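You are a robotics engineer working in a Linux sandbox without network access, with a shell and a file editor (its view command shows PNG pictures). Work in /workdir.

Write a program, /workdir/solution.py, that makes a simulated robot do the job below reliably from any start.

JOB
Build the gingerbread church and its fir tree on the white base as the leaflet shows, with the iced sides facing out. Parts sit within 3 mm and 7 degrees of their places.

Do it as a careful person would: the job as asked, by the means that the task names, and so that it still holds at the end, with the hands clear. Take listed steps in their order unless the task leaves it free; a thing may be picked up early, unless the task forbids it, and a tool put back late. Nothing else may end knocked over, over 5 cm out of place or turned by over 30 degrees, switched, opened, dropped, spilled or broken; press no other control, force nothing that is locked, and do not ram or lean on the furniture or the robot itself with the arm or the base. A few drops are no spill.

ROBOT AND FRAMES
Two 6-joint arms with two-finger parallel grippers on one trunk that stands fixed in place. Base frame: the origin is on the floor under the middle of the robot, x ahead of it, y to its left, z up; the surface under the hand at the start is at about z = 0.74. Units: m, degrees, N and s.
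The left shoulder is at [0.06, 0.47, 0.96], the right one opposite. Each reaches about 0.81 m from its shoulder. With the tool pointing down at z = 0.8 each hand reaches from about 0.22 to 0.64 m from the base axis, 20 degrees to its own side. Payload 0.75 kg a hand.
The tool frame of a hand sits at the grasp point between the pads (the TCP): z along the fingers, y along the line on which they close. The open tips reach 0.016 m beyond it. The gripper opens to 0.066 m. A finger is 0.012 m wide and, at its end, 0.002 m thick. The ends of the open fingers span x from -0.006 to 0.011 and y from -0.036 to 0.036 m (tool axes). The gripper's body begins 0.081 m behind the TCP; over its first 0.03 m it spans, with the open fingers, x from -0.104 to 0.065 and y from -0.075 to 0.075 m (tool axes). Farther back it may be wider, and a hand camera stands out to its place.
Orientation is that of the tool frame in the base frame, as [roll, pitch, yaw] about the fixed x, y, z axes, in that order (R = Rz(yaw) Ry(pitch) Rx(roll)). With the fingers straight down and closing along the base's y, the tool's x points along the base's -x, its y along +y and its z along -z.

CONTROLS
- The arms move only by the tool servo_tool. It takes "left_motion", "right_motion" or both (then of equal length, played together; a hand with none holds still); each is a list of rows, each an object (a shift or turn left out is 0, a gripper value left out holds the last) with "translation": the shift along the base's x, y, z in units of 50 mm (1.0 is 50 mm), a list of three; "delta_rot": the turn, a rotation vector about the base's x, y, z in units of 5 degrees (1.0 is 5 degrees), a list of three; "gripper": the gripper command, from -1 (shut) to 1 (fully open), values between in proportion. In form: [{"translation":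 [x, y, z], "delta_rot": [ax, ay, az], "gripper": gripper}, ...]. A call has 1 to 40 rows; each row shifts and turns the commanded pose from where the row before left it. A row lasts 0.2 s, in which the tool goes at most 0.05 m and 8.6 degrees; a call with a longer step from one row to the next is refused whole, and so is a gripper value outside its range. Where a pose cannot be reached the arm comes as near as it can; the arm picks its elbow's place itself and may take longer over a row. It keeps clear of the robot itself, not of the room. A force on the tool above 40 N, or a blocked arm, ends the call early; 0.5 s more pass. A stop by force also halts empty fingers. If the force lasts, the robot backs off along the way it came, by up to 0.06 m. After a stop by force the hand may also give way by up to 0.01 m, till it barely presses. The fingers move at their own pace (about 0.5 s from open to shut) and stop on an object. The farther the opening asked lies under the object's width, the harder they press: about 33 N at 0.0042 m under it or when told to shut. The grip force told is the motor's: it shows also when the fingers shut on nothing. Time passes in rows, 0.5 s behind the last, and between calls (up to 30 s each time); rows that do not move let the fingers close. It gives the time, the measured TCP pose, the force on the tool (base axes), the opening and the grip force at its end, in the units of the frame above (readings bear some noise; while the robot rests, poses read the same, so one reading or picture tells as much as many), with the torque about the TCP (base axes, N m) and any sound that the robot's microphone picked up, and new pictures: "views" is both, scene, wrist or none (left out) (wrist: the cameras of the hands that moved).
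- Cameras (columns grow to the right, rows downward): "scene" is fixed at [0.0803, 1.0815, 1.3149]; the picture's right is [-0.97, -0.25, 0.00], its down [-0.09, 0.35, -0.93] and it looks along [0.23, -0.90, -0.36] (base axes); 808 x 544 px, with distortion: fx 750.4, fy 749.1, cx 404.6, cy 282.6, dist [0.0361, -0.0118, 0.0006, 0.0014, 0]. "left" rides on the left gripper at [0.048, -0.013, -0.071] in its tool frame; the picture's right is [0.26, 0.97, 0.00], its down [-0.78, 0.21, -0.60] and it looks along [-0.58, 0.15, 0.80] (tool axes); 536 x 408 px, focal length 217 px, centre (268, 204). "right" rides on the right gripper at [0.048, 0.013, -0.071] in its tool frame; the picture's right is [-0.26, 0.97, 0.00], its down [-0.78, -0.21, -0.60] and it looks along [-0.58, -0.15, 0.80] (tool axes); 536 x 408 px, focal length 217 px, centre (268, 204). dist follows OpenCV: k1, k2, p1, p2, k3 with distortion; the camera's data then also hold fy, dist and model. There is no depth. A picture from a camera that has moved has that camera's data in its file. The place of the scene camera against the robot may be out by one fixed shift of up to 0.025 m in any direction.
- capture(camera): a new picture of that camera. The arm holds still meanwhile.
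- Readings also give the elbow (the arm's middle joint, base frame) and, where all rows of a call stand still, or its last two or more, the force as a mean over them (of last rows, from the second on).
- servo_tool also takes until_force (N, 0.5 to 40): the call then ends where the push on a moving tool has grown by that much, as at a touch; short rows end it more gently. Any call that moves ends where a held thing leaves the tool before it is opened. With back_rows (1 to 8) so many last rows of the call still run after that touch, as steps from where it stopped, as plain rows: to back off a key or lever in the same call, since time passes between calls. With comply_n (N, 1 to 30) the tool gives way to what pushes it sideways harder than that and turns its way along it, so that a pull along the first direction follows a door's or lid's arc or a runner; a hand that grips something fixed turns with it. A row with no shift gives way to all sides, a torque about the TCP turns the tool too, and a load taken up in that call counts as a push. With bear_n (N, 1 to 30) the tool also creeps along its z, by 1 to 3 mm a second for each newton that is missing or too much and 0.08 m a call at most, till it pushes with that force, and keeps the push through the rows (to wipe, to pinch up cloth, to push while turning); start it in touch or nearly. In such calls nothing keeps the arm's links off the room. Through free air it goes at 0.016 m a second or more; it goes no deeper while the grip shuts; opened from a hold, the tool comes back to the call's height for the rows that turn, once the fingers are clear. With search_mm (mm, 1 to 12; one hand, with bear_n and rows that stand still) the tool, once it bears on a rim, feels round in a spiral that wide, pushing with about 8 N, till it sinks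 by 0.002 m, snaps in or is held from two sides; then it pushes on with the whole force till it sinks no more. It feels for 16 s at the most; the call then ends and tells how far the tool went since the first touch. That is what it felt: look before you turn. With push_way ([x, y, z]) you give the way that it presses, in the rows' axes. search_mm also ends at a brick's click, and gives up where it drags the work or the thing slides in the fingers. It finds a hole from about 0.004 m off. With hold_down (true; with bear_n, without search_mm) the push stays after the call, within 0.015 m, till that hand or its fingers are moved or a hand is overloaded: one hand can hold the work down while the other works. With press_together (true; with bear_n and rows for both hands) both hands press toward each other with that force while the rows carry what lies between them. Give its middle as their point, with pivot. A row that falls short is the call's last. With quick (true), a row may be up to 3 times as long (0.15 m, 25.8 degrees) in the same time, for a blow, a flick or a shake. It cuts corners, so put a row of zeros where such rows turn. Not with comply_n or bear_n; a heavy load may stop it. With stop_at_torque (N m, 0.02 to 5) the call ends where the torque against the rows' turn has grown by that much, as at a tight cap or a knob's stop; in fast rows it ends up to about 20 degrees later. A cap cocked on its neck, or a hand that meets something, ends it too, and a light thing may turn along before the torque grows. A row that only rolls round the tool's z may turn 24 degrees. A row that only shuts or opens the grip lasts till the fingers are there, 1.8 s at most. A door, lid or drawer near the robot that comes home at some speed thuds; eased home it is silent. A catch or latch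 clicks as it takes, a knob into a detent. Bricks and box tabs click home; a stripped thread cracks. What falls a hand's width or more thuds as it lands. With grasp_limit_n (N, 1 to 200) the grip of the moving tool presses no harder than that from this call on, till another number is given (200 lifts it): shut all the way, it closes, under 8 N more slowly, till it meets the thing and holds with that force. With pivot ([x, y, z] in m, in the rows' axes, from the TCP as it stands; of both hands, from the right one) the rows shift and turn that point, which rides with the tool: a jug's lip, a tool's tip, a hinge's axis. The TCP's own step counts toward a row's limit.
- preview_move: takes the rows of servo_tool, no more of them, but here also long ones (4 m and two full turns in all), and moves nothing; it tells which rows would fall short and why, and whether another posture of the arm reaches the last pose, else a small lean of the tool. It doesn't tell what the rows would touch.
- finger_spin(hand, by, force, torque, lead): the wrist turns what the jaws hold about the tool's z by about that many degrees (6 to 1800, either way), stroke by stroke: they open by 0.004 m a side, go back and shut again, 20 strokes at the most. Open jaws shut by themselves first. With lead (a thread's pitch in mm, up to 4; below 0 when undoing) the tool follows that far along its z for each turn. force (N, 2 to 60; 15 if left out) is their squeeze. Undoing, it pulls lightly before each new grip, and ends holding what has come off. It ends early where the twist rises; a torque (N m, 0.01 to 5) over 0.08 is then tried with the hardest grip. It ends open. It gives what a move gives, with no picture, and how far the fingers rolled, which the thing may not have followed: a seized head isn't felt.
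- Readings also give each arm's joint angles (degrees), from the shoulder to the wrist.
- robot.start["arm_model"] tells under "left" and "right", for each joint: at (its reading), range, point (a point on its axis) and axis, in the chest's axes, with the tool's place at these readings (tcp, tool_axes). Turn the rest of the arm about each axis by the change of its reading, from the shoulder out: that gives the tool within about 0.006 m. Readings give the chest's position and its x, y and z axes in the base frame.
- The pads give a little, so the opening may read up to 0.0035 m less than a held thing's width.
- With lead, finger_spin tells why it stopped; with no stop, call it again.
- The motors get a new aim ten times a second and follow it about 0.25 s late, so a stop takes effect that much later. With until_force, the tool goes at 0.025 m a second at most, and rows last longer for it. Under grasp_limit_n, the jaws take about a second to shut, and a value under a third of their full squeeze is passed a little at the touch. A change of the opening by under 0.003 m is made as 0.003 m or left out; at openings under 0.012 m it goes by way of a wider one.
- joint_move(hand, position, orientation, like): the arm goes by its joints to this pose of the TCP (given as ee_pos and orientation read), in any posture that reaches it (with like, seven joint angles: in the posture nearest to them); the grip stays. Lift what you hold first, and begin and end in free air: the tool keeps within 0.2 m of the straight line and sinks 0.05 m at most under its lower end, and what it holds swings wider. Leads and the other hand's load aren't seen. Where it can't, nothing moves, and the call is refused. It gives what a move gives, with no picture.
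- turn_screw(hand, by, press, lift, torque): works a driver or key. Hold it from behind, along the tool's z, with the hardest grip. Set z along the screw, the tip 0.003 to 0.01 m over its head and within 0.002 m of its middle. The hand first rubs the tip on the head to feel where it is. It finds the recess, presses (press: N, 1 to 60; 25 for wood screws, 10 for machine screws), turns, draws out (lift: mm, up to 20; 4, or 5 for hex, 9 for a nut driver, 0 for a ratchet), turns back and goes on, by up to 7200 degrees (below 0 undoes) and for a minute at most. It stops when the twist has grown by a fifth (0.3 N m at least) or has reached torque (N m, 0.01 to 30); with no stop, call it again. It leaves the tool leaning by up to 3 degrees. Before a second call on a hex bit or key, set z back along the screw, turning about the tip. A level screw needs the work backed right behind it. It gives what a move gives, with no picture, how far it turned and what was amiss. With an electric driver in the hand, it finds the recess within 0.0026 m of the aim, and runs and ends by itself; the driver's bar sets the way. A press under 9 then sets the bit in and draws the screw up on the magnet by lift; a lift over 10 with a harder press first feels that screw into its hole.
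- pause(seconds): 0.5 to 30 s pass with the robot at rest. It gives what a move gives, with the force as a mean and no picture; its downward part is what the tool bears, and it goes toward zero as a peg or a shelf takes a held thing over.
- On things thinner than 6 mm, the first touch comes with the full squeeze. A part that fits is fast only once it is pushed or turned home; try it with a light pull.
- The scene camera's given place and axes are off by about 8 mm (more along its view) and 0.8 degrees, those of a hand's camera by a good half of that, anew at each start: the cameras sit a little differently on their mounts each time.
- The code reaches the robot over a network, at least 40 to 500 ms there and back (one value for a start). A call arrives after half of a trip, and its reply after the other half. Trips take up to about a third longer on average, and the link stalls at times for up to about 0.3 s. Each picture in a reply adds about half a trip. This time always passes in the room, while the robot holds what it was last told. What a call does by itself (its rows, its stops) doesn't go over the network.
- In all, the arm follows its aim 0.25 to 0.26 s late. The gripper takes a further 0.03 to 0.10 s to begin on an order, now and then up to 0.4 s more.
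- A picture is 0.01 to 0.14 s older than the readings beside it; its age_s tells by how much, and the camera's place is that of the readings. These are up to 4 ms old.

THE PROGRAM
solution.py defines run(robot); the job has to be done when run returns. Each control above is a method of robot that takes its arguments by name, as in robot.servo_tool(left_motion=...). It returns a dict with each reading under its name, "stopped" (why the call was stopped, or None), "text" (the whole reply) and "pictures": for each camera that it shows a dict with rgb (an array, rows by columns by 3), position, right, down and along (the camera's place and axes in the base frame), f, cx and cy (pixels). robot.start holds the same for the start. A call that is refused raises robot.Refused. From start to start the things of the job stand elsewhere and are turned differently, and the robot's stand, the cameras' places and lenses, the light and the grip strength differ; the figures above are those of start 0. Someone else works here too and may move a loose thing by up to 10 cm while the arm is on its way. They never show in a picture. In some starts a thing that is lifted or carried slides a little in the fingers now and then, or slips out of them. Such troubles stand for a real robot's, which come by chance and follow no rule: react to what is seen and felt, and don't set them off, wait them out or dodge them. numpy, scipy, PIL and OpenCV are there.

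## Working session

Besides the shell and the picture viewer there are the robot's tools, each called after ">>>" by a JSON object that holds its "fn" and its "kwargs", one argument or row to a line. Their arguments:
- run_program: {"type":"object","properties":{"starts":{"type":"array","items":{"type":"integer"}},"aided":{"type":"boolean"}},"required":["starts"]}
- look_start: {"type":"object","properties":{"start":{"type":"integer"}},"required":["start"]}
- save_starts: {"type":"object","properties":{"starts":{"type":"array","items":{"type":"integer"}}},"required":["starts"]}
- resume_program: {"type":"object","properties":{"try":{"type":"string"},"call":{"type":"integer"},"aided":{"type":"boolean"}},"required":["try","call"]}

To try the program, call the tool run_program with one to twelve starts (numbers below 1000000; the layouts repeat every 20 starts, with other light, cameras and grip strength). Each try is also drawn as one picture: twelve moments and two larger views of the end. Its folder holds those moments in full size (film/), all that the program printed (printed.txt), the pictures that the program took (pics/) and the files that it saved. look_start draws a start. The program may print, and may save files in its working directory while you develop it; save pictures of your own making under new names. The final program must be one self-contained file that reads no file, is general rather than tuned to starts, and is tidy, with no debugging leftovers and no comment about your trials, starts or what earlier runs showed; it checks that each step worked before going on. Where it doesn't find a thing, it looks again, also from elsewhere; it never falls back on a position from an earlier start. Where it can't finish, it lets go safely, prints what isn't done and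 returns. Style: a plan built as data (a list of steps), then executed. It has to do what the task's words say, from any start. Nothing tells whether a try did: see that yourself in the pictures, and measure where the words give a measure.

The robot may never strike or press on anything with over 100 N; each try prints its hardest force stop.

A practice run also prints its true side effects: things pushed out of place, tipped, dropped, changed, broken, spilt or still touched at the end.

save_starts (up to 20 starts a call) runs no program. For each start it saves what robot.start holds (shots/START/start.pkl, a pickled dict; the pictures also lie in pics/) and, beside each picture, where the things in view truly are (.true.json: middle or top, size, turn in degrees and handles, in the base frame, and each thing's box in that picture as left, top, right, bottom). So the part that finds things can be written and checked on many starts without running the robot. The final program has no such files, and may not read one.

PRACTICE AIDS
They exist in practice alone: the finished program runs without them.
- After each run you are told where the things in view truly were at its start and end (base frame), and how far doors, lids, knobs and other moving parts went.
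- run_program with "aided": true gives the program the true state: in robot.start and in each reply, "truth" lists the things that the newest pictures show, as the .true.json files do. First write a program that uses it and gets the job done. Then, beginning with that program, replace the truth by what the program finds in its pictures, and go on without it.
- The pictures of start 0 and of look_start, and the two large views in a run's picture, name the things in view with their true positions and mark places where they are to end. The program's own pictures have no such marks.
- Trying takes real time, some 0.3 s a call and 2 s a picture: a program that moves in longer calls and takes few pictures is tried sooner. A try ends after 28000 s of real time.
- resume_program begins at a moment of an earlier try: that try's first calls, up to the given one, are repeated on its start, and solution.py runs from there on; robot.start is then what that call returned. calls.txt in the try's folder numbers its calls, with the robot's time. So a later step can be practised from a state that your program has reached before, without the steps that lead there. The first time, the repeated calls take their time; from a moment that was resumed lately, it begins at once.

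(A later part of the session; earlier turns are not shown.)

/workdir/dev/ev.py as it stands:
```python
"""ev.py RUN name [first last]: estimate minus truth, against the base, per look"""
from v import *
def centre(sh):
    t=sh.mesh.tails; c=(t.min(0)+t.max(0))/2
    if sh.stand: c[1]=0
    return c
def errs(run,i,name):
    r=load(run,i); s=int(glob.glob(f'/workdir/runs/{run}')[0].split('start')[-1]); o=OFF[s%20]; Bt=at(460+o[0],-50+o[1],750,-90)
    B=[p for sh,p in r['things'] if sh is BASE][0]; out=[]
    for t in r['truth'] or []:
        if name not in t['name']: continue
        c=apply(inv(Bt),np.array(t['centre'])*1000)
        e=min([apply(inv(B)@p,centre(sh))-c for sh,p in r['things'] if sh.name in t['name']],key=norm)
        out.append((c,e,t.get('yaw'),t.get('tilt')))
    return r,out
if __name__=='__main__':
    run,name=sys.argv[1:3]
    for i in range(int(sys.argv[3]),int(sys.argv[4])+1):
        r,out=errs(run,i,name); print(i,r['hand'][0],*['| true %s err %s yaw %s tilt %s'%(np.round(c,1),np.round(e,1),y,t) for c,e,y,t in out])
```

```bash
cd /workdir && cat src/i_plan.py
```

```text
from h_arm import *  # DEV

# ---------------------------------------------------------------- finding free ways and good grips

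ROOM = 22.0  # kept around everything on the way
STAND_OFF = 40.0  # from here the open hand goes straight to its grip
LIFT = 28.0  # a part is drawn straight up this far
TALLEST = 130.0  # a part that is not yet found may reach this high anywhere
ROBOT_FRONT = 182.0
ROBOT_STAND = at(ROBOT_FRONT - 200, 0, 632), (200, 1000, 200)


def box_balls(shape, frame):
    """Small balls along the edges of a shape's boxes."""
    points = []
    for middle, half in shape.boxes:
        grid = np.array(list(product(*[np.linspace(-1, 1, int(h / 9) + 2) if h > 5 else [0.0] for h in half])))
        points.append(middle + grid[np.abs(grid).max(1) == 1] * (half - 3))
    points = apply(frame, np.vstack(points))
    return np.c_[points, np.full(len(points), 4.5)]


def loaded_balls(arm, opening=None):
    """Balls for a hand and what it holds."""
    load = [box_balls(arm.held.shape, arm.held.local)] if arm.held else []
    return np.vstack([hand_balls(opening or arm.opening), *load])


def arm_balls(arm, q, balls):
    """Middles and radii of the given balls of the hand and of balls along the forearm."""
    tool, points, _ = arm.linkage(q)
    forearm = points[:, 2:3] + np.linspace(0, 1, 7)[:, None] * (points[:, 3:4] - points[:, 2:3])
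    return np.concatenate([apply(tool, balls[:, :3]), forearm], 1), np.r_[balls[:, 3], np.full(7, 38.0)]


class Obstacles:
    """The things and the robot's stand as boxes, a slope for the leaflet behind them, and the other arm."""

    def __init__(self, arm, without=(), other_at=None):
        self.arm, other = arm, arm.other
        self.boxes = [(thing.pose @ pose(middle), half) for thing in arm.world.things
                      if thing is not arm.held and thing not in without for middle, half in thing.shape.boxes]
        mat = arm.world.things[0].pose
        back = max([450] + [frame[0, 3] + np.abs(frame[0, :3]) @ half for frame, half in self.boxes[1:]])
        self.boxes.append((mat @ pose((back + 30, 0, 0), ry(-50 * DEG)) @ pose((200, 0, -100)), (200, 1000, 100)))
        self.boxes.append(ROBOT_STAND)
        if arm.world.missing:
            self.boxes.append((mat, (1000, 1000, TALLEST)))
        q = other.q[None] if other_at is None else other.joints_for(np.array(other_at))
        middles, radii = arm_balls(other, q, hand_balls(other.opening))
        self.other = np.vstack(middles), np.tile(radii, len(q))

    def from_other(self, q, balls):
        """For each set of joint angles, how far the arm is from the other one (up to 40 mm)."""
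        (middles, radii), (others, sizes) = arm_balls(self.arm, q, balls), self.other
        least = np.full(len(q), 40.0)
        near = (others.max(0) + 120 > middles.min(1)) & (others.min(0) - 120 < middles.max(1))
        for k in np.nonzero(near.all(1))[0]:
            least[k] = min(least[k], (cdist(middles[k], others) - radii[:, None] - sizes).min() - 10)
        return least

    def gaps(self, q, balls):
        """For each set of joint angles, how far the arm is from the nearest obstacle (up to 40 mm)."""
        middles, radii = arm_balls(self.arm, q, balls)
        least = self.from_other(q, balls)
        low, high = (middles - radii[:, None]).min(1) - 40, (middles + radii[:, None]).max(1) + 40
        for frame, half in self.boxes:
            reach = np.abs(frame[:3, :3]) @ half
            near = ((frame[:3, 3] + reach > low) & (frame[:3, 3] - reach < high)).all(1)
            if near.any():
                out = np.abs(apply(inv(frame), middles[near])) - half
                apart = np.linalg.norm(np.maximum(out, 0), axis=-1) + np.minimum(out.max(-1), 0)
                least[near] = np.minimum(least[near], (apart - radii).min(1))
        return least

    def hidden(self, eyes, points):
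        """For each place of a camera, the share of the points that it cannot see."""
        rays = eyes[:, None] - points
        rays /= np.linalg.norm(rays, axis=-1, keepdims=True)
        samples = (points + np.arange(10, 140, 7)[:, None, None, None] * rays).reshape(-1, 3)
        blocked = KDTree(self.other[0]).query(samples, distance_upper_bound=12)[0] < 12
        for frame, half in self.boxes:
            if norm(frame[:3, 3] - points.mean(0)) < 170 and max(half) < 200:
                blocked |= (np.abs(apply(inv(frame), samples)) < half).all(1)
        return blocked.reshape(-1, *rays.shape[:2]).any(0).mean(1)


def route(arm, goal, opening=None):
    """A path of joint angles to the goal that keeps the arm and its load clear of everything."""
    balls, obstacles, chance = loaded_balls(arm, opening), Obstacles(arm), np.random.default_rng(0)
    end_gaps = obstacles.gaps(np.array([arm.wanted, goal]), balls) - 1.5
    rise_and_fold = np.array([[0, -1, 0, 0, 1, 0], [0, -1, 1.6, 0, -0.6, 0]]) * DEG
    paths = [[arm.wanted, goal]]
    for size in np.linspace(3, 45, 500):
        shares = np.abs(chance.normal(0, 0.12, (2, 1))) * [[1], [-1]] + [[0], [1]]
        vias = arm.wanted + shares * (goal - arm.wanted) + chance.uniform(0, size, (2, 2)) @ rise_and_fold
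        vias = np.clip(vias + chance.normal(0, 0.12 * size * DEG, (2, 6)), LOWEST + 4 * DEG, HIGHEST - 4 * DEG)
        paths.append([arm.wanted, *vias, goal])
    best = (-np.inf, None)
    for path in paths:
        for shift, turn in ((60, 30), (12, 6)):
            q = between(path, shift, turn)
            tips = chain(arm.hand, np.vstack([arm.wanted, goal, q]))[0][:, :3, 3]
            needed = np.minimum(ROOM, (end_gaps + 0.25 * cdist(tips[2:], tips[:2])).min(1))
            spare = (obstacles.gaps(q, balls) - needed).min()
            if spare <= best[0]:
                break
        else:
            best = (spare, path[1:])
            if spare >= 0:
                break
    if best[0] < -8:
        raise Trouble(f"there is no free way for the {arm.hand} arm")
    return best[1]


def make_room(arm, q):
    """Parks the other arm if it is empty and in the way of these joint angles."""
    if not arm.other.held and Obstacles(arm).from_other(q, hand_balls(WIDEST)).min() < (40 if arm.held else 25):
        park(arm.other)


def travel(arm, tool, opening=None, look=None):
    """Goes to a pose by a free way."""
    goal = arm.joints_for(tool)
    make_room(arm, between([arm.wanted, goal], 40, 20))
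    arm.move(route(arm, goal, opening), opening, look)


def parking(arm):
    return pose(shoulder(arm.hand) + (190, 0, 80), DOWN)


def park(arm):
    if norm(gap(parking(arm), arm.pose)[:3]) > 40:
        arm.move(route(arm, arm.joints_for(parking(arm))))


def backed(tool, by=STAND_OFF):
    return tool @ pose((0, 0, -by))


def raised(tool, part):
    """The tool's pose once it has drawn the part up and out; the halved parts reach deepest into each other."""
    return shifted(tool, UP * LIFT * (2 if part.shape in (TREE_TOP, SPIRE_TOP) else 1))


def viewpoint(arm, points, towards, distance, other_at=None):
    """A free tool pose whose camera sees the points, as nearly as it can from one of the given directions."""
    lens, middle, towards = arm.view.lens, points.mean(0), np.array(towards, float)
    ray = lens.rays((lens.width / 2, 0.25 * lens.height))
    onto_ray = orthonormal([(1, 0, 0), np.cross(ray, (1, 0, 0)) / norm(ray), ray / norm(ray)]).T
    turns = rz(np.arange(0, 360, 20) * DEG)
    axes = (turns[:, None] @ ry(np.pi + np.arange(5, 96, 13) * DEG)).reshape(-1, 1, 3, 3)
    cameras = np.vstack([pose(middle - axes[..., 2] * (distance + farther), axes @ turns @ onto_ray)
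                         for farther in (0, 35, 75, 125, 190)])
    q = arm.joints_for(cameras @ inv(arm.camera.local))
    effort = np.where(leeway(q) > 5, 0.3 * np.abs(q - arm.q).max(-1) + 0.3 * cameras[..., 2, 1], np.inf)
    effort += 4 * (lens.project((points - cameras[..., None, :3, 3]) @ cameras[..., :3, :3])[..., 1] < 30).mean(-1)
    rolls = np.arange(len(q)), effort.argmin(1)
    cameras, q, costs = np.r_[[arm.camera.pose], cameras[rolls]], np.r_[[arm.q], q[rolls]], np.r_[-0.25, effort[rolls]]
    pixels = lens.project(apply(inv(arm.camera.pose), points))
    u, v = np.clip(pixels, 0, (lens.width - 1, lens.height - 1)).astype(int).T
    costs[0] += 6 * np.mean(~shrunk(hand_mask(lens, arm.camera.local, arm.opening) == 0, 22)[v, u])
    sights = cameras[:, :3, 3] - middle
    costs += np.abs(np.linalg.norm(sights, axis=1) - distance) / 70
    costs += np.sqrt(8 * cdist(sights, towards, "cosine").min(1))
    some = np.argsort(costs)[:min(200, np.isfinite(costs).sum())]
    obstacles = Obstacles(arm, [arm.other.held], other_at)
    some = some[obstacles.gaps(q[some], hand_balls(WIDEST)) > 28]
    if not len(some):
        return None
    return arm.tool_at(q[some[np.argmin(costs[some] + 4 * obstacles.hidden(cameras[some, :3, 3], points))]])


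# tool: its pose in the part's frame; bite: how far under the width the fingers close; force: the least squeeze wanted
Grip = namedtuple("Grip", "tool width opening bite force flat cost")
FIRM, LIGHT = (3.1, 20.0), (1.35, 3.0)  # bite and force for a plate


def grips_at(spots, yaws, tilts, width, opening, squeeze, flat=True):
    """Grips on spots (x, y, z, cost) of a part, closing along its y turned by a yaw, leaning sideways."""
    return [Grip(pose(spot[:3], rz(yaw * DEG) @ ry(tilt * DEG) @ DOWN) @ pose(-PAD), width, opening, *squeeze, flat,
                 spot[3] + (tilt / 45) ** 2) for spot, yaw, tilt in product(spots, yaws, tilts)]


def plate_grips(*spots, tilts=range(-80, 81, 10), squeeze=FIRM):
    spots = {(x * sign, 0, z, cost) for x, z, cost in spots for sign in (-1, 1)}
    return grips_at(sorted(spots), (0, 180), tilts, 8.0, 26.0, squeeze)


def low_grips(*spots, squeeze=FIRM):
    """Grips on a plate from below and from the sides, which leave its top free."""
    grips = plate_grips(*[(x, z, 0) for x, z in spots], tilts=range(90, 271, 18), squeeze=squeeze)
    return [grip._replace(cost=1) for grip in grips if apply(grip.tool, PAD)[0] * grip.tool[0, 2] < 10]


def edge_grips(x, z, across, width, squeeze=(5.5, 12.0)):
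    """Grips from edge to edge of a plate that lies on its face, closing at an angle to its height."""
    turns = [ry((across + half) * DEG) @ rx(side * DEG) for half, side in product((0, 180), (-90, 90))]
    spots, opening = [(0, 0, 3.5, 0), (0, 0, 5, 1.5)], min(width + 16, WIDEST)
    level = grips_at(spots, [0], range(-45, 46, 15), width, opening, squeeze)
    return [grip._replace(tool=pose((x, 0, z), turn) @ grip.tool, flat=False) for turn, grip in product(turns, level)]


FALLEN_GRIPS = {
    GABLE: low_grips((0, 16), (30, 28)) + edge_grips(0, 3.5, 90, 56),
    LONG_WALL: low_grips((0, 16), (42, 26)) + edge_grips(-49, 41, 0, 58) + edge_grips(49, 41, 0, 58),
    NARROW_WALL: low_grips((0, 18), (0, 50)) + edge_grips(0, 30, 90, 42) + edge_grips(0, 90, 90, 42),
    WIDE_WALL: low_grips((0, 18), (10, 50)) + edge_grips(0, 30, 90, 54) + edge_grips(0, 90, 90, 54),
    TREE_FOOT: low_grips((0, 10)) + edge_grips(0, 3.5, 90, 30),
    SPIRE_FOOT: low_grips((0, 10)) + edge_grips(0, 9, 90, 50),
    TREE_TOP: low_grips((13, 8), squeeze=LIGHT) + edge_grips(0, 22, 90, 47, (2.5, 4.0)),
    SPIRE_TOP: low_grips((13, 9)) + edge_grips(0, 2, 90, 50),
}
GRIPS = {
    GABLE: plate_grips((0, 78, 0), (20, 68, 0.6)),
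    LONG_WALL: plate_grips((0, 52, 0), (10, 55, 0.5), (25, 55, 1.2), (44, 55, 2.5)),
    NARROW_WALL: plate_grips((0, 108, 0), (10, 116, 0.5), (8, 88, 0.4)),
    WIDE_WALL: plate_grips((0, 108, 0), (0, 117, 0.2), (7, 118, 0.4), (15, 116, 0.7), (14, 88, 0.7)),
    TREE_FOOT: plate_grips((0, 26, 0), (12, 40, 0.8)),
    SPIRE_FOOT: plate_grips((0, 23, 0), (10.5, 44, 0.8)),
    TREE_TOP: plate_grips((0, 55, 0), (0, 34, 0.5), squeeze=LIGHT),
    SPIRE_TOP: plate_grips((0, 64, 0), (0, 40, 0.5)),
    ROOF: grips_at([(0, 0, 17.5, 0)], range(0, 360, 15), range(-50, 51, 10), 20.0, 44.0, (4.3, 17.0), flat=False),
    STICK: grips_at([(0, 0, 3, 0), (-20, 0, 3, 0.7), (20, 0, 3, 0.7)], (0, 180), range(-50, 51, 10), 10.2, 28.0,
                    (1.75, 3.5)),
    LID: [grip for yaw, width, cost in ((90, 58.0, 0), (0, 64.0, 15))
          for grip in grips_at([(0, 0, 12, cost)], (yaw, yaw + 180), range(-60, 61, 10), width, WIDEST, (5.5, 16.0))],
}


def strain(arm, part, tools, openings):
    """How ill each row of tool poses suits the arm: infinite if out of reach or not free."""
    q, obstacles = arm.joints_for(tools), Obstacles(arm, [part], other_at=[parking(arm.other)])
    spare, costs = leeway(q).min(1), np.full(len(q), np.inf)
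    smooth = np.abs(np.diff(q, axis=1)).max((1, 2)) < 70 * DEG
    for opening in set(openings):
        fit = (spare > 0) & smooth & np.equal(openings, opening)
        if fit.any():
            gaps = obstacles.gaps(q[fit].reshape(-1, 6), hand_balls(opening)).reshape(fit.sum(), -1).min(1)
            costs[fit] = np.where(gaps > 0.5, 3 * np.exp(-spare[fit] / 8) + 3 * np.exp(-np.abs(gaps) / 4), np.inf)
    return costs


def mistrust(arm, grips):
    """A cost for each grip that is like those with which the arm has failed."""
    return np.array([sum(1.5 * np.exp(-(norm(rotvec(grip.tool[:3, :3].T @ bad.tool[:3, :3])) / 0.4) ** 2)
                         for bad in arm.failed) for grip in grips])


def slackened(grip):
    """The opening that lets go of a part."""
    return min(WIDEST, grip.width + 10)


def taking_costs(arm, part, places, grips):
    """The costs of taking the part, in a row for each place and a column for each grip."""
    tools = (np.array(places)[:, None] @ np.array([grip.tool for grip in grips])).reshape(-1, 4, 4)
    tools = np.stack([backed(tools), tools, raised(tools, part)], 1)
    return strain(arm, part, tools, [grip.opening for grip in grips] * len(places)).reshape(len(places), len(grips))


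def placing_costs(arm, part, ways, grips):
    """For each grip, the cost of the best of the ways into the place, and which that is."""
    tools = ways[:, None] @ np.array([grip.tool for grip in grips])[:, None]
    tools = np.concatenate([tools, backed(tools[:, :, -1:], 30)], 2)
    costs = np.array([strain(arm, part, some, [slackened(grip) for grip in grips]) for some in tools])
    return costs.min(0) + [grip.cost for grip in grips] + mistrust(arm, grips), costs.argmin(0)


def lies(shape):
    """The poses in which a shape rests on a level surface without a stand."""
    if not shape.stand:
        return [np.eye(4)]
    turns = (0,) if shape is STICK else (-90, 90) if shape.sided else (-90,)
    return [pose(UP * shape.size[1] / 2, rx(turn * DEG)) @ pose(-shape.middle) for turn in turns]


def free_places(part, lie=np.eye(4), most=300):
    """Poses on the mat, among the other things, at which the part would touch nothing."""
    mat, *others = part.world.things
    taken = np.vstack([box_balls(thing.shape, thing.pose)[:, :2] for thing in others if thing is not part])
    tries = np.random.default_rng(0).uniform([*taken.min(0), 0], [*taken.max(0), 360], (6000, 3))
    places = mat.pose @ [at(x, y, 0, yaw) for x, y, yaw in tries[Delaunay(taken).find_simplex(tries[:, :2]) >= 0]] @ lie
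    outlines = apply(places, box_balls(part.shape, np.eye(4))[:, :3])[..., :2]
    room = np.minimum(KDTree(taken).query(outlines)[0], outlines[..., 0] - ROBOT_FRONT).min(1)
    return places[room >= min(ROOM, room.max())][:most]


def resting_places(part):
    if not part.stand:
        return free_places(part)
    return part.stand.pose @ [at(0, 0, part.shape.raised, yaw) for yaw in (0, 180)]


# An arm with the grips that it could use and what each would cost.
Choice = namedtuple("Choice", "arm grips costs")
# One arm takes the part and either goes one of the ways with it or leaves it to a taker, in the air or at rest.
Transfer = namedtuple("Transfer", "cost part arm grip way meeting taker second in_air", defaults=[None] * 8)
RELAY_COST, DETOUR_COST = 2.5, 8.0


def hands_apart(first, second):
    """Whether two hands can hold a part at once with these grips."""
    if norm(apply(first.tool, PAD) - apply(second.tool, PAD)) < 14 or first.tool[:3, 2] @ second.tool[:3, 2] > 0.6:
        return False
    balls = [hand_balls(grip.opening if grip.flat else grip.width) for grip in (first, second)]
    middles = [apply(grip.tool, own[:, :3]) for grip, own in zip((first, second), balls)]
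    return (cdist(*middles) - 1.15 * (balls[0][:, 3:] + balls[1][:, 3])).min() > 5


def meeting_in_air(part, arm, first, taker, second):
    """The cost and the pose at which one hand best passes the part to the other."""
    a, b = first.tool[:3, 2], second.tool[:3, :3] @ rx(DEG) @ UP
    side, up = (b - a) * SIDE[arm.hand] / norm(b - a), -(a + b) / norm(a + b)
    yaw, roll, pitch = np.array(list(product(range(-40, 41, 20), range(-30, 31, 15), range(-60, 1, 20)))).T * DEG
    turns = rz(yaw) @ ry(pitch) @ rx(roll) @ np.array([np.cross(side, up), side, up])
    height = arm.world.things[0].pose[2, 3] + 235 + 0.5 * max(0, part.shape.size[2] - 80)
    places = np.vstack([pose((x, y, height), turns) for x, y in product((220, 300), (-70, 0, 70))])
    places = places @ pose(-apply(second.tool, PAD))
    holds = (arm, first), (taker, second)
    q = [hand.joints_for(np.stack([places @ grip.tool, backed(places @ grip.tool)], 1)) for hand, grip in holds]
    costs = sum(3 * np.exp(-leeway(own).min(1) / 12) for own in q) + 0.3 * (1 - places[:, 2, 2])
    some = np.argsort(costs)[:8]
    costs = costs[some] + sum(taking_costs(hand, part, places[some], [grip])[:, 0] for hand, grip in holds)
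    return costs.min(), places[some[costs.argmin()]]


def relay_in_air(part, giver, taker):
    """The best way to pass a part from hand to hand."""
    best, costs, tried = Transfer(np.inf), RELAY_COST + giver.costs[:, None] + taker.costs, 0
    for i, j in zip(*np.unravel_index(np.argsort(costs, None), costs.shape)):
        first, second = giver.grips[i], taker.grips[j]
        if costs[i, j] >= best.cost or tried > 12:
            break
        if hands_apart(first, second):
            tried += 1
            cost, meeting = meeting_in_air(part, giver.arm, first, taker.arm, second)
            if costs[i, j] + cost < best.cost:
                best = Transfer(costs[i, j] + cost, part, giver.arm, first, None, meeting, taker.arm, second, True)
    return best


def relay_at_rest(part, giver, taker):
    """The best way to put a part down and take it anew."""
    places, costs, grips = resting_places(part), RELAY_COST, []
    for choice in (giver, taker):
        some = np.argsort(choice.costs)[:3000 // len(places)]
        table = choice.costs[some] + taking_costs(choice.arm, part, places, [choice.grips[k] for k in some])
        costs = costs + table.min(1)
        grips.append([choice.grips[k] for k in some[table.argmin(1)]])
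    k = costs.argmin()
    return Transfer(costs[k], part, giver.arm, grips[0][k], None, places[k], taker.arm, grips[1][k], False)


def go_between(arm, shape, taker):
    """The grips with which an arm could hold a plate for the taker, who can place it."""
    grips, order = GRIPS[shape] + FALLEN_GRIPS[shape], np.argsort(taker.costs)[:40]
    costs = [next((taker.costs[k] for k in order if hands_apart(grip, taker.grips[k])), np.inf) for grip in grips]
    return Choice(arm, grips, DETOUR_COST + np.add(costs, [grip.cost + 4 * (not grip.flat) for grip in grips]))


def present_grip(arm):
    return arm.grip._replace(tool=inv(arm.held.local))


def best_transfer(arms, parts, ways):
    """The cheapest way to bring one of the parts to its place, directly or by changes of grip."""
    options, givers, shape = [Transfer(np.inf)], [], parts[0].shape

    def best():
        return min(options, key=lambda option: option.cost)

    def add_relays(takers):
        for taker, (part, giver) in product(takers, sorted(givers, key=lambda entry: entry[1].costs.min())):
            by_hand = taker.arm is not giver.arm and shape in FALLEN_GRIPS
            for relay in [relay_in_air] * by_hand + [relay_at_rest]:
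                if RELAY_COST + giver.costs.min() + taker.costs.min() + 0.5 < best().cost:
                    options.append(relay(part, giver, taker))

    holding = [(arm.held, arm) for arm in arms if arm.held]
    for part, arm in holding or product(parts, arms):
        if holding:
            grips, taking = [present_grip(arm)], np.zeros(1)
        else:
            grips = GRIPS[shape] + (FALLEN_GRIPS.get(shape, []) if part.pose[2, 2] < 0.8 else [])
            taking = taking_costs(arm, part, [part.pose], grips)[0] + mistrust(arm, grips)
        placing, way = placing_costs(arm, part, ways, grips)
        k = np.argmin(taking + placing)
        options.append(Transfer(taking[k] + placing[k], part, arm, grips[k], way[k]))
        givers.append((part, Choice(arm, grips, taking + [0.4 * grip.cost for grip in grips])))
    placers = [Choice(arm, GRIPS[shape], placing_costs(arm, parts[0], ways, GRIPS[shape])[0]) for arm in arms]
    add_relays(placers)
    if best().cost > RELAY_COST + DETOUR_COST and shape in FALLEN_GRIPS:
        add_relays([go_between(placer.arm.other, shape, placer) for placer in placers])
    if best().cost == np.inf:
        raise Lost(parts[0], "cannot be brought to its place by either arm")
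    return best()
```

```bash
cd /workdir && cat src/g_world.py
```

```text
from f_kin import *  # DEV

# ---------------------------------------------------------------- what is believed about the room
# One Kalman filter holds the errors of both arms, of their cameras and of every thing's pose.

DRIFT = 0.25  # millimetres by which a long move makes the tool's place less sure


def adjoint(frame):
    """Carries a small shift and turn, given in a frame, over to the base frame."""
    out = np.zeros((6, 6))
    out[:3, :3] = out[3:, 3:] = frame[:3, :3]
    out[:3, 3:] = np.cross(frame[:3, 3], frame[:3, :3].T).T
    return out


class Frame:
    """A pose that is estimated against a parent: another frame, an arm, or nothing."""

    def __init__(self, world, parent, local, doubt):
        self.world, self.parent, self.local = world, parent, local
        self.block = world.enrol(self, doubt)

    @property
    def pose(self):
        return self.local if self.parent is None else self.parent.pose @ self.local

    def motion(self):
        """How the frame moves with each of the filter's unknowns."""
        out = np.zeros((6, self.world.size)) if self.parent is None else self.parent.motion()
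        out[:, self.block] += adjoint(self.pose)
        return out

    def correct(self, step):
        self.local = self.local @ twist(step[self.block])

    def attach(self, parent):
        """Ties the frame, where it is now, to a new parent."""
        world, place = self.world, self.pose
        change = np.eye(world.size)
        change[self.block] = adjoint(inv(place)) @ (self.motion() - parent.motion())
        world.covariance = change @ world.covariance @ change.T
        world.loosen(self.block, spread(0.05, 0.05))
        self.parent, self.local = parent, inv(parent.pose) @ place

    def put(self, parent, place, doubt):
        """Forgets where the frame was and starts anew at the given place."""
        self.parent, self.local = parent, inv(parent.pose) @ place
        self.world.covariance[self.block, :] = self.world.covariance[:, self.block] = 0
        self.world.loosen(self.block, doubt)

    def unsettle(self, doubt, pivot=np.eye(4)):
        """Allows for a motion of this size about a pivot, which is given in the frame itself."""
        carry = adjoint(pivot) * doubt
        self.world.covariance[np.ix_(self.block, self.block)] += carry @ carry.T


class Thing(Frame):
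    def __init__(self, world, shape, parent, local, doubt):
        super().__init__(world, parent, local, doubt)
        self.shape, self.name, self.mesh = shape, shape.name, shape.mesh
        self.edges, self.match = 0, 0.0  # in the last picture: edge points due, and the share found
        self.area, self.alike = 0, 0.0  # pixels due, and the share that had its colours
        self.placed, self.due = False, np.eye(4)  # the step that placed it, and its proper pose on the base
        self.stand, self.snug = None, True  # snug: its place leaves it next to no play
        self.haunts = []  # once it has been lost: the poses at which it is likeliest to turn up

    def level(self):
        """The room's axes at the thing's middle, in its own frame."""
        return pose(self.shape.middle, self.pose[:3, :3].T)


def bodies(things):
    return [(thing.mesh, thing.pose) for thing in things]


class ArmModel:
    """Where a tool truly is for given joint readings: the arm's mount is a little out, and so is each joint."""

    def __init__(self, world, hand):
        self.world, self.hand = world, hand
        self.q, self.opening, self.local = np.zeros(6), WIDEST, np.zeros(6)
        self.block = world.enrol(self, np.array([1.2, 0.7, 0.6, 3.5, 2, 3.5]) * DEG)
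        self.mount = Frame(world, None, pose(shoulder(hand)), spread((5, 4, 1.5), (0.3, 0.6, 0.1)))
        self.camera = Frame(world, self, camera_mount(hand), spread(4, 0.4))

    @property
    def displacement(self):
        return self.mount.pose @ pose(-shoulder(self.hand))

    def linkage(self, q):
        """The true pose of the tool, and a true point and direction of each axis."""
        (tool, points, axes), off = chain(self.hand, q + self.local), self.displacement
        return off @ tool, apply(off, points), axes @ off[:3, :3].T

    def tool_at(self, q):
        return self.linkage(q)[0]

    def joints_for(self, tool):
        return joints(self.hand, inv(self.displacement) @ tool) - self.local

    @property
    def pose(self):
        return self.tool_at(self.q)

    def motion(self):
        _, points, axes = self.linkage(self.q)
        out = self.mount.motion()
        out[:, self.block] = np.c_[np.cross(points, axes), axes].T
        return out

    def correct(self, step):
        self.local = self.local + step[self.block]

    def unsettle(self, by):
        """Allows for all of the arm's errors to have changed, by about so many millimetres at the tool."""
        self.world.loosen(self.block, by * np.array([0.1, 0.1, 0.12, 0.25, 0.25, 0.25]) * DEG)
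        self.mount.unsettle(by * spread(0.7, 0.05))

    def moved_to(self, q):
        self.unsettle(DRIFT * np.sqrt(0.02 + min(1.0, np.abs(q - self.q).max() / (40 * DEG))))
        self.q = q


class View:
    """A picture, its lens and the pixels in it that tell nothing."""

    def __init__(self, picture):
        self.rgb = np.asarray(picture["rgb"])
        height, width = self.rgb.shape[:2]
        self.lens = Lens(picture["f"], picture["cx"] - 0.5, picture["cy"] - 0.5, width, height)
        self.hidden = np.zeros((height, width), bool)

    def cropped(self, pixels, margin):
        """The part of the view around these pixels (row, column), in whole blocks of eight."""
        top, left = np.maximum(pixels.min(0) - margin, 0) // 8 * 8
        bottom, right = np.minimum(pixels.max(0) + margin, self.hidden.shape) // 8 * 8
        part = copy(self)
        part.rgb, part.hidden = self.rgb[top:bottom, left:right], self.hidden[top:bottom, left:right]
        part.lens = Lens(self.lens.f, *(self.lens.centre - (left, top)), right - left, bottom - top)
        return part

    def hide_hands(self, camera, arms):
        hands = np.max([hand_mask(self.lens, inv(arm.pose) @ camera, arm.opening) for arm in arms], 0)
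        away = cv2.distanceTransform(1 - hands, cv2.DIST_L2, 3)
        soft = cv2.GaussianBlur(self.rgb, (3, 3), 0)
        black = ((soft.max(2) < 95) & (np.ptp(soft, axis=2) < 16) & (away < 25)).astype(np.uint8)
        black = cv2.dilate(cv2.erode(black, np.ones((11, 11), np.uint8)), np.ones((15, 15), np.uint8))
        self.hidden = (away < 3) | (black > 0)


# Passes of a fit: the picture's scale, the pixels searched, and the misses (full pixels) still heeded.
CLOSE = ((0.5, 4, 5, 1.5), (1.0, 3, 2.5, 0.8), (1.0, 2, 1.0, 0.6))
WIDE = ((0.25, 4, 12, 4), (0.5, 5, 8, 2), *CLOSE)
WIDER = ((0.125, 4, 25, 8), (0.125, 4, 16, 6), *WIDE)
SHAPE_DOUBT = np.r_[spread(0.12, 0.2), 0.3, 0.3, 0.3]  # how far a picture may mislead about a pose and three sizes


# How a thing may have moved about a pivot in its own frame: as a rule, and at most.
Play = namedtuple("Play", "pivot near far")


def skin(thing, count):
    """Points all over a thing, about so many on its largest side: where each lies, the way it faces, and its hue."""
    cell = np.sqrt(np.prod(np.sort(thing.shape.size)[1:]) / count)
    lens, rows = Lens(5000 / cell, 50, 50, 101, 101), []
    for turn in (*rx(np.arange(4) * np.pi / 2), *ry(np.array([-1, 1]) * np.pi / 2)):
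        camera = pose(thing.shape.middle, turn) @ pose(-5000 * UP)
        face_at, nearness, colours, _ = render(lens, camera, [(thing.mesh, np.eye(4))])
        v, u = np.nonzero(face_at)
        points = apply(camera, lens.rays(np.c_[u, v]) / nearness[v, u, None])
        rows.append(np.c_[points, np.tile(-turn[:, 2], (len(u), 1)), hue(colours)[face_at[v, u]]])
    return np.split(np.vstack(rows).astype(np.float32), (3, 6), axis=1)


class Palette:
    """How well a picture's colours speak for poses of one thing, given where the others are."""

    def __init__(self, view, camera, thing, count):
        self.lens, self.camera = view.lens.scaled(0.5), camera
        self.points, self.normals, self.hues = skin(thing, count)
        rgb, hidden = (cv2.resize(image.astype(np.float32), None, None, 0.5, 0.5, cv2.INTER_AREA)
                       for image in (view.rgb, view.hidden))
        rest = Drawing(self.lens, camera, bodies(other for other in thing.world.things if other is not thing))
        self.seen, self.nearness = hue(balanced(rgb, rest.rgb, hidden == 0)), rest.nearness + hidden
        self.new = ((np.linalg.norm(self.seen - hue(rest.rgb), axis=2) > CLOSE_HUE) | (rest.owner <= 0)) & (hidden == 0)
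        main_hues = hue(thing.mesh.colours[0]), np.median(self.hues[abs(self.normals[:, 1]) > 0.5], 0)
        own, ground = (np.min([np.linalg.norm(self.seen - one, axis=2) for one in hues], 0)
                       for hues in (main_hues, hue(np.array([TEAL, WOOD]))))
        self.tolerance = np.minimum(CLOSE_HUE, 2 * ground).astype(np.float32)
        self.plain = cv2.morphologyEx(np.uint8(own < self.tolerance), cv2.MORPH_CLOSE, np.ones((5, 5), np.uint8)) > 0

    def showing(self, places):
        """For each pose and each point of the skin: its pixel's row and column, and how large it shows there."""
        local = (inv(self.camera) @ places).astype(np.float32)
        turns = local[:, :3, :3].swapaxes(1, 2)
        near = self.points @ turns + local[:, None, :3, 3]
        facing = np.maximum(-np.einsum("ijk,ijk->ij", near, self.normals @ turns), 0) / np.linalg.norm(near, axis=2)
        u, v = np.moveaxis(np.rint(np.clip(self.lens.project(near), -1, 9999)).astype(int), -1, 0)
        inside = (u >= 0) & (v >= 0) & (u < self.lens.width) & (v < self.lens.height)
        pixels = v * inside, u * inside
        enlarged = (150 / np.clip(near[..., 2], 40, 150)) ** 2
        return pixels, facing * enlarged * (inside & (self.nearness[pixels] * near[..., 2] < 1))

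    def worth(self, places):
        """For each pose, how much of the thing's visible skin shows its colours, less how much does not."""
        pixels, shown = self.showing(places)
        alike = ((self.seen[pixels] - self.hues) ** 2).sum(-1) < self.tolerance[pixels] ** 2
        found = np.maximum(alike, 0.5 * self.plain[pixels])
        return (shown * np.where(found > 0, found * (0.1 + 0.9 * self.new[pixels]), -1)).sum(1)


def hunt(thing, play, worth, toll):
    """The move within its play that gives a thing the worthiest pose, and what that gains over staying."""
    chance = np.random.default_rng(0)
    steps = chance.uniform(-1, 1, (3000, 6)) * play.far
    steps[:1200, 3:] = 0
    for size in (0.12, 0.06, 0.03, 0):
        moves = play.pivot @ twist(steps) @ inv(play.pivot)
        scores = worth(thing.pose @ moves) - toll * np.linalg.norm(steps / (play.far + 1e-9), axis=1)
        steps = np.repeat(steps[np.argsort(-scores)[:30]], 16, 0)
        steps[1:] += size * play.far * chance.normal(size=steps[1:].shape)
    return moves[scores.argmax()], scores.max() - worth(thing.pose[None])[0]


def likely_moves(view, camera, thing, play):
    """Yields moves after which a thing's edges, or its colours, would lie clearly better on the picture's."""
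    things, palette = thing.world.things, Palette(view, camera, thing, 400)
    found = Matches(view.rgb, view.hidden, view.lens, camera, bodies(things), 2, 0.5)
    own = np.nonzero(found.body == things.index(thing))[0][:160]
    if len(own) >= 10:
        whole = palette.showing(thing.pose[None])[1].sum() + 5
        for worth in (lambda places: found.likeness(own, inv(camera) @ places),
                      lambda places: palette.worth(places) / whole):
            move, gain = hunt(thing, play, worth, 0.02)
            if gain > 0.06:
                yield move


class World:
    def __init__(self):
        self.members, self.covariance = [], np.zeros((0, 0))
        self.things, self.missing = [], []  # those whose places are known, and those still to be found
        self.spots = []  # where to look to see the whole mat

    @property
    def size(self):
        return len(self.covariance)

    def enrol(self, member, doubt):
        block = np.arange(self.size, self.size + len(doubt))
        self.members.append(member)
        self.covariance = np.pad(self.covariance, (0, len(doubt)))
        self.loosen(block, doubt)
        return block

    def loosen(self, block, doubt):
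        self.covariance[block, block] += np.square(doubt)

    def state(self):
        return self.covariance.copy(), [dict(vars(thing)) for thing in self.things], [m.local for m in self.members]

    def restore(self, state):
        self.covariance = state[0].copy()
        for thing, attributes in zip(self.things, state[1]):
            vars(thing).update(attributes)
        for member, local in zip(self.members, state[2]):
            member.local = local

    def add(self, shape, parent, local, doubt):
        self.things.append(Thing(self, shape, parent, local, doubt))
        return self.things[-1]

    def the(self, shape):
        return next(thing for thing in self.things if thing.shape is shape)

    def jostle(self):
        """Allows for the work to have been nudged."""
        for thing in self.things:
            if thing.shape is BASE:
                thing.unsettle(spread((0.2, 0.2, 0), (0, 0, 0.08)))
            elif thing.placed:
                thing.unsettle(spread(0.1 if thing.snug else (0.6, 0.6, 0.2), 0.3))

    def shift(self, step):
        for member in self.members:
            member.correct(step)

    def pin(self, frame, other, spot, wanted, doubt):
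        """Takes it as measured that a frame has the wanted pose against another, judged at a spot of that other."""
        back = inv(other.pose @ spot)
        miss = untwist(back @ other.pose @ wanted @ inv(back @ frame.pose))
        link = adjoint(back) @ (frame.motion() - other.motion())
        gain = self.covariance @ link.T @ np.linalg.inv(link @ self.covariance @ link.T + np.diag(doubt ** 2))
        self.shift(gain @ miss)
        self.covariance = self.covariance - gain @ link @ self.covariance

    def evidence(self, view, camera, things, found, tolerance, trust):
        """Sums up what the matched edges say, as information about the filter's unknowns."""
        eye, eye_motion = camera.pose, camera.motion()
        information, pull = np.zeros((self.size, self.size)), np.zeros(self.size)
        for number, thing in enumerate(things):
            own = found.body == number
            thing.edges, thing.match = int(own.sum()), 0.0
            thing.area, thing.alike = found.area[number], found.alike[number] / (found.area[number] + 1)
            if thing.edges < 6:
                continue
            points, across = apply(thing.pose, found.points[own]), found.across[own]
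            near = apply(inv(eye), points)
            miss = ((found.seen[own] - view.lens.project(near)) * across).sum(1)
            weight = np.clip((found.score[own] - 0.55) / 0.3, 0, 1) / (1 + (miss / tolerance) ** 2) ** 2
            thing.match = float(np.mean(weight > 0.2))
            if thing.match < trust:
                continue
            slope = np.c_[across, -(across * near[:, :2]).sum(1) / near[:, 2]] * view.lens.f / near[:, 2:]
            slope, middle = slope @ eye[:3, :3].T, points.mean(0)
            stretch = (slope @ thing.pose[:3, :3]) * (found.points[own] - thing.shape.middle) / thing.shape.size
            rows = np.c_[slope, np.cross(points - middle, slope), stretch]
            square = rows.T @ (rows * weight[:, None]) / tolerance ** 2
            cap = np.linalg.inv(np.eye(9) + square * SHAPE_DOUBT ** 2)
            link = adjoint(pose(-middle)) @ (thing.motion() - eye_motion)
            information += link.T @ (cap[:6] @ square[:, :6] @ link)
            pull += link.T @ (cap[:6] @ (rows.T @ (weight * miss))) / tolerance ** 2
        return information, pull

    def fit(self, view, camera, passes=CLOSE, things=None):
        """Adjusts all poses until the drawn edges lie on those in the picture."""
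        things = self.things if things is None else things
        prior, total = np.linalg.inv(self.covariance), np.zeros(self.size)
        for scale, reach, first, last in passes:
            found = Matches(view.rgb, view.hidden, view.lens, camera.pose, bodies(things), reach, scale)
            for tolerance in np.geomspace(first, last, 4):
                information, pull = self.evidence(view, camera, things, found, tolerance, 0.25 * (reach <= 2))
                step = np.linalg.solve(prior + information, pull - prior @ total)
                self.shift(step)
                total += step
        covariance = np.linalg.inv(prior + information)
        self.covariance = (covariance + covariance.T) / 2

    def agreement(self, without=None):
        """The share of the model's edges that the last fit found."""
        things = [thing for thing in self.things if thing is not without]
        return (sum(thing.match * thing.edges for thing in things) + 20) / (sum(thing.edges for thing in things) + 30)

    def explain(self, view, arm, loose=None, play=None):
        """Fits a hand's picture, searching as widely as it takes; an unexplained picture changes nothing.

        The loose thing counts as moved within its play if that explains the picture clearly better.
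        """
        before, fits = self.state(), []
        for passes, slack in ((CLOSE, 0.0), (WIDE, 1.5), (WIDER, 5.0)):
            self.restore(before)
            arm.unsettle(slack)
            start = self.state()
            self.fit(view, arm.camera, passes)
            fits.append((self.agreement(loose) - 0.04 * len(fits), start, self.state()))
            if max(fit[0] for fit in fits) > 0.7 - 0.15 * len(fits):
                break
        agreement, start, fitted = max(fits, key=lambda fit: fit[0])
        self.restore(fitted if agreement > 0.22 else (before[0], fitted[1], before[2]))
        self.said = [round(fit[0], 2) for fit in fits]  # DEV
        if not loose or loose.match > 0.8:
            return
        best, bar, count = self.state(), max(loose.match + 0.09, 0.27), 1.15 * loose.match * loose.edges + 15
        steady = loose.local  # DEV
        self.said += [round(loose.match, 2)]  # DEV
        for jump in (np.eye(4), *likely_moves(view, arm.camera.pose, loose, play)):
            self.restore(start)
            loose.local = loose.local @ jump
            loose.unsettle(play.near, play.pivot)
            self.fit(view, arm.camera, WIDE)
            self.said += [round(loose.match, 2)]  # DEV
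            better = loose.match > bar and loose.match * loose.edges > count
            if better and self.agreement(loose) > max(agreement - 0.15, 0.22):
                best, bar = self.state(), loose.match + 0.03
                self.said += ["TAKEN", untwist(inv(steady @ play.pivot) @ loose.local @ play.pivot)]  # DEV
        self.restore(best)
```

```bash
cd /workdir && python dev/ev.py 031_start53 stick 0 20; cat dev/v.py; python dev/v.py 031_start53 9 10 11 12 13 14
```

```text
0 r | true [ 330. -165.   13.] err [-0.1 -0.7  0.4] yaw -90.0 tilt 0
1 r | true [ 330. -165.   13.] err [-0.1 -0.8  0.3] yaw -90.0 tilt 0
2 r | true [ 329. -164.   41.] err [-0.1 -1.4  0.5] yaw -90.0 tilt 2
3 r | true [ 68.   0. 150.] err [-0.3 -0.8 -0.2] yaw 90.0 tilt 0
4 r | true [ 59.   1. 133.] err [ 0.4 -0.2  0.2] yaw 90.0 tilt 1
5 r | true [ 58.   0. 117.] err [-0.3 -0.  -0.2] yaw 90.0 tilt 4
6 r | true [ 58.   0. 117.] err [-1.3 -0.1 -0.9] yaw 90.0 tilt 4
7 r | true [ 58.   0. 117.] err [-0.9 -0.1 -1. ] yaw 90.0 tilt 4
8 r | true [ 58.   0. 117.] err [-0.5 -0.1 -0.4] yaw 90.0 tilt 4
9 r | true [ 58.   0. 117.] err [-0.5 -0.1 -0.4] yaw 90.0 tilt 4
10 r | true [ 53.   0. 117.] err [ 6.8  0.7 46.5] yaw 90.0 tilt 14
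11 r | true [ 53.   0. 117.] err [10.9  1.2 48.9] yaw 90.0 tilt 14
12 r | true [ 53.   0. 117.] err [27.7  5.3 91.6] yaw 90.0 tilt 14
13 r | true [ 53.   0. 117.] err [ 41.5  10.5 116.8] yaw 90.0 tilt 14
14 r | true [ 53.   0. 117.] err [ 61.3  11.9 134.4] yaw 90.0 tilt 14
15 r | true [ 53.   0. 117.] err [ 88.3  13.2 139.4] yaw 90.0 tilt 14
16 r | true [ 53.   0. 117.] err [115.2  14.6 134.5] yaw 90.0 tilt 14
17 r | true [ 53.   0. 117.] err [103.7  13.3 136.2] yaw 90.0 tilt 14
"""v.py RUN [-3] ids: overlays of logged looks"""
from harness import *
def load(run,i): return pickle.load(open(glob.glob(f'/workdir/runs/{run}')[0]+'/L/%03d.pkl'%i,'rb'))
class T:
    def __init__(s,sh,p): s.shape,s.pose=sh,p
if __name__=='__main__':
    a=sys.argv[2:]; three='-3' in a; ims=[]; run=sys.argv[1]
    for i in a:
        if i=='-3': continue
        if '_' in i: run=i; continue
        r=load(run,int(i)); v=r['view']; B=[(s.mesh,p) for s,p in r['things']]
        if three:
            d=Drawing(v.lens,r['cam'],B,3); m=Matches(v.rgb,v.hidden,v.lens,r['cam'],B,2,1,3,6000)
            im=v.rgb.copy(); good=(m.score>.62)&(np.abs(m.miss)<.6); p=np.rint(m.seen).astype(int); im[p[:,1],p[:,0]]=np.where(good[:,None],[0,255,0],np.where((m.score>.62)[:,None],[255,255,0],[255,0,255]))
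            ims+=[v.rgb,d.rgb.astype(np.uint8),im]
        else: ims.append(overlay(v,r['cam'],[T(*t) for t in r['things']]))
    mont(ims,cols=3)Traceback (most recent call last):
  File "/workdir/dev/ev.py", line 19, in <module>
    r,out=errs(run,i,name); print(i,r['hand'][0],*['| true %s err %s yaw %s tilt %s'%(np.round(c,1),np.round(e,1),y,t) for c,e,y,t in out])
          ~~~~^^^^^^^^^^^^
  File "/workdir/dev/ev.py", line 8, in errs
    r=load(run,i); s=int(glob.glob(f'/workdir/runs/{run}')[0].split('start')[-1]); o=OFF[s%20]; Bt=at(460+o[0],-50+o[1],750,-90)
  File "/workdir/dev/v.py", line 3, in load
    def load(run,i): return pickle.load(open(glob.glob(f'/workdir/runs/{run}')[0]+'/L/%03d.pkl'%i,'rb'))
                                        ~~~~^^^^^^^^^^^^^^^^^^^^^^^^^^^^^^^^^^^^^^^^^^^^^^^^^^^^^^^^^^^
FileNotFoundError: [Errno 2] No such file or directory: '/workdir/runs/031_start53/L/018.pkl'
```

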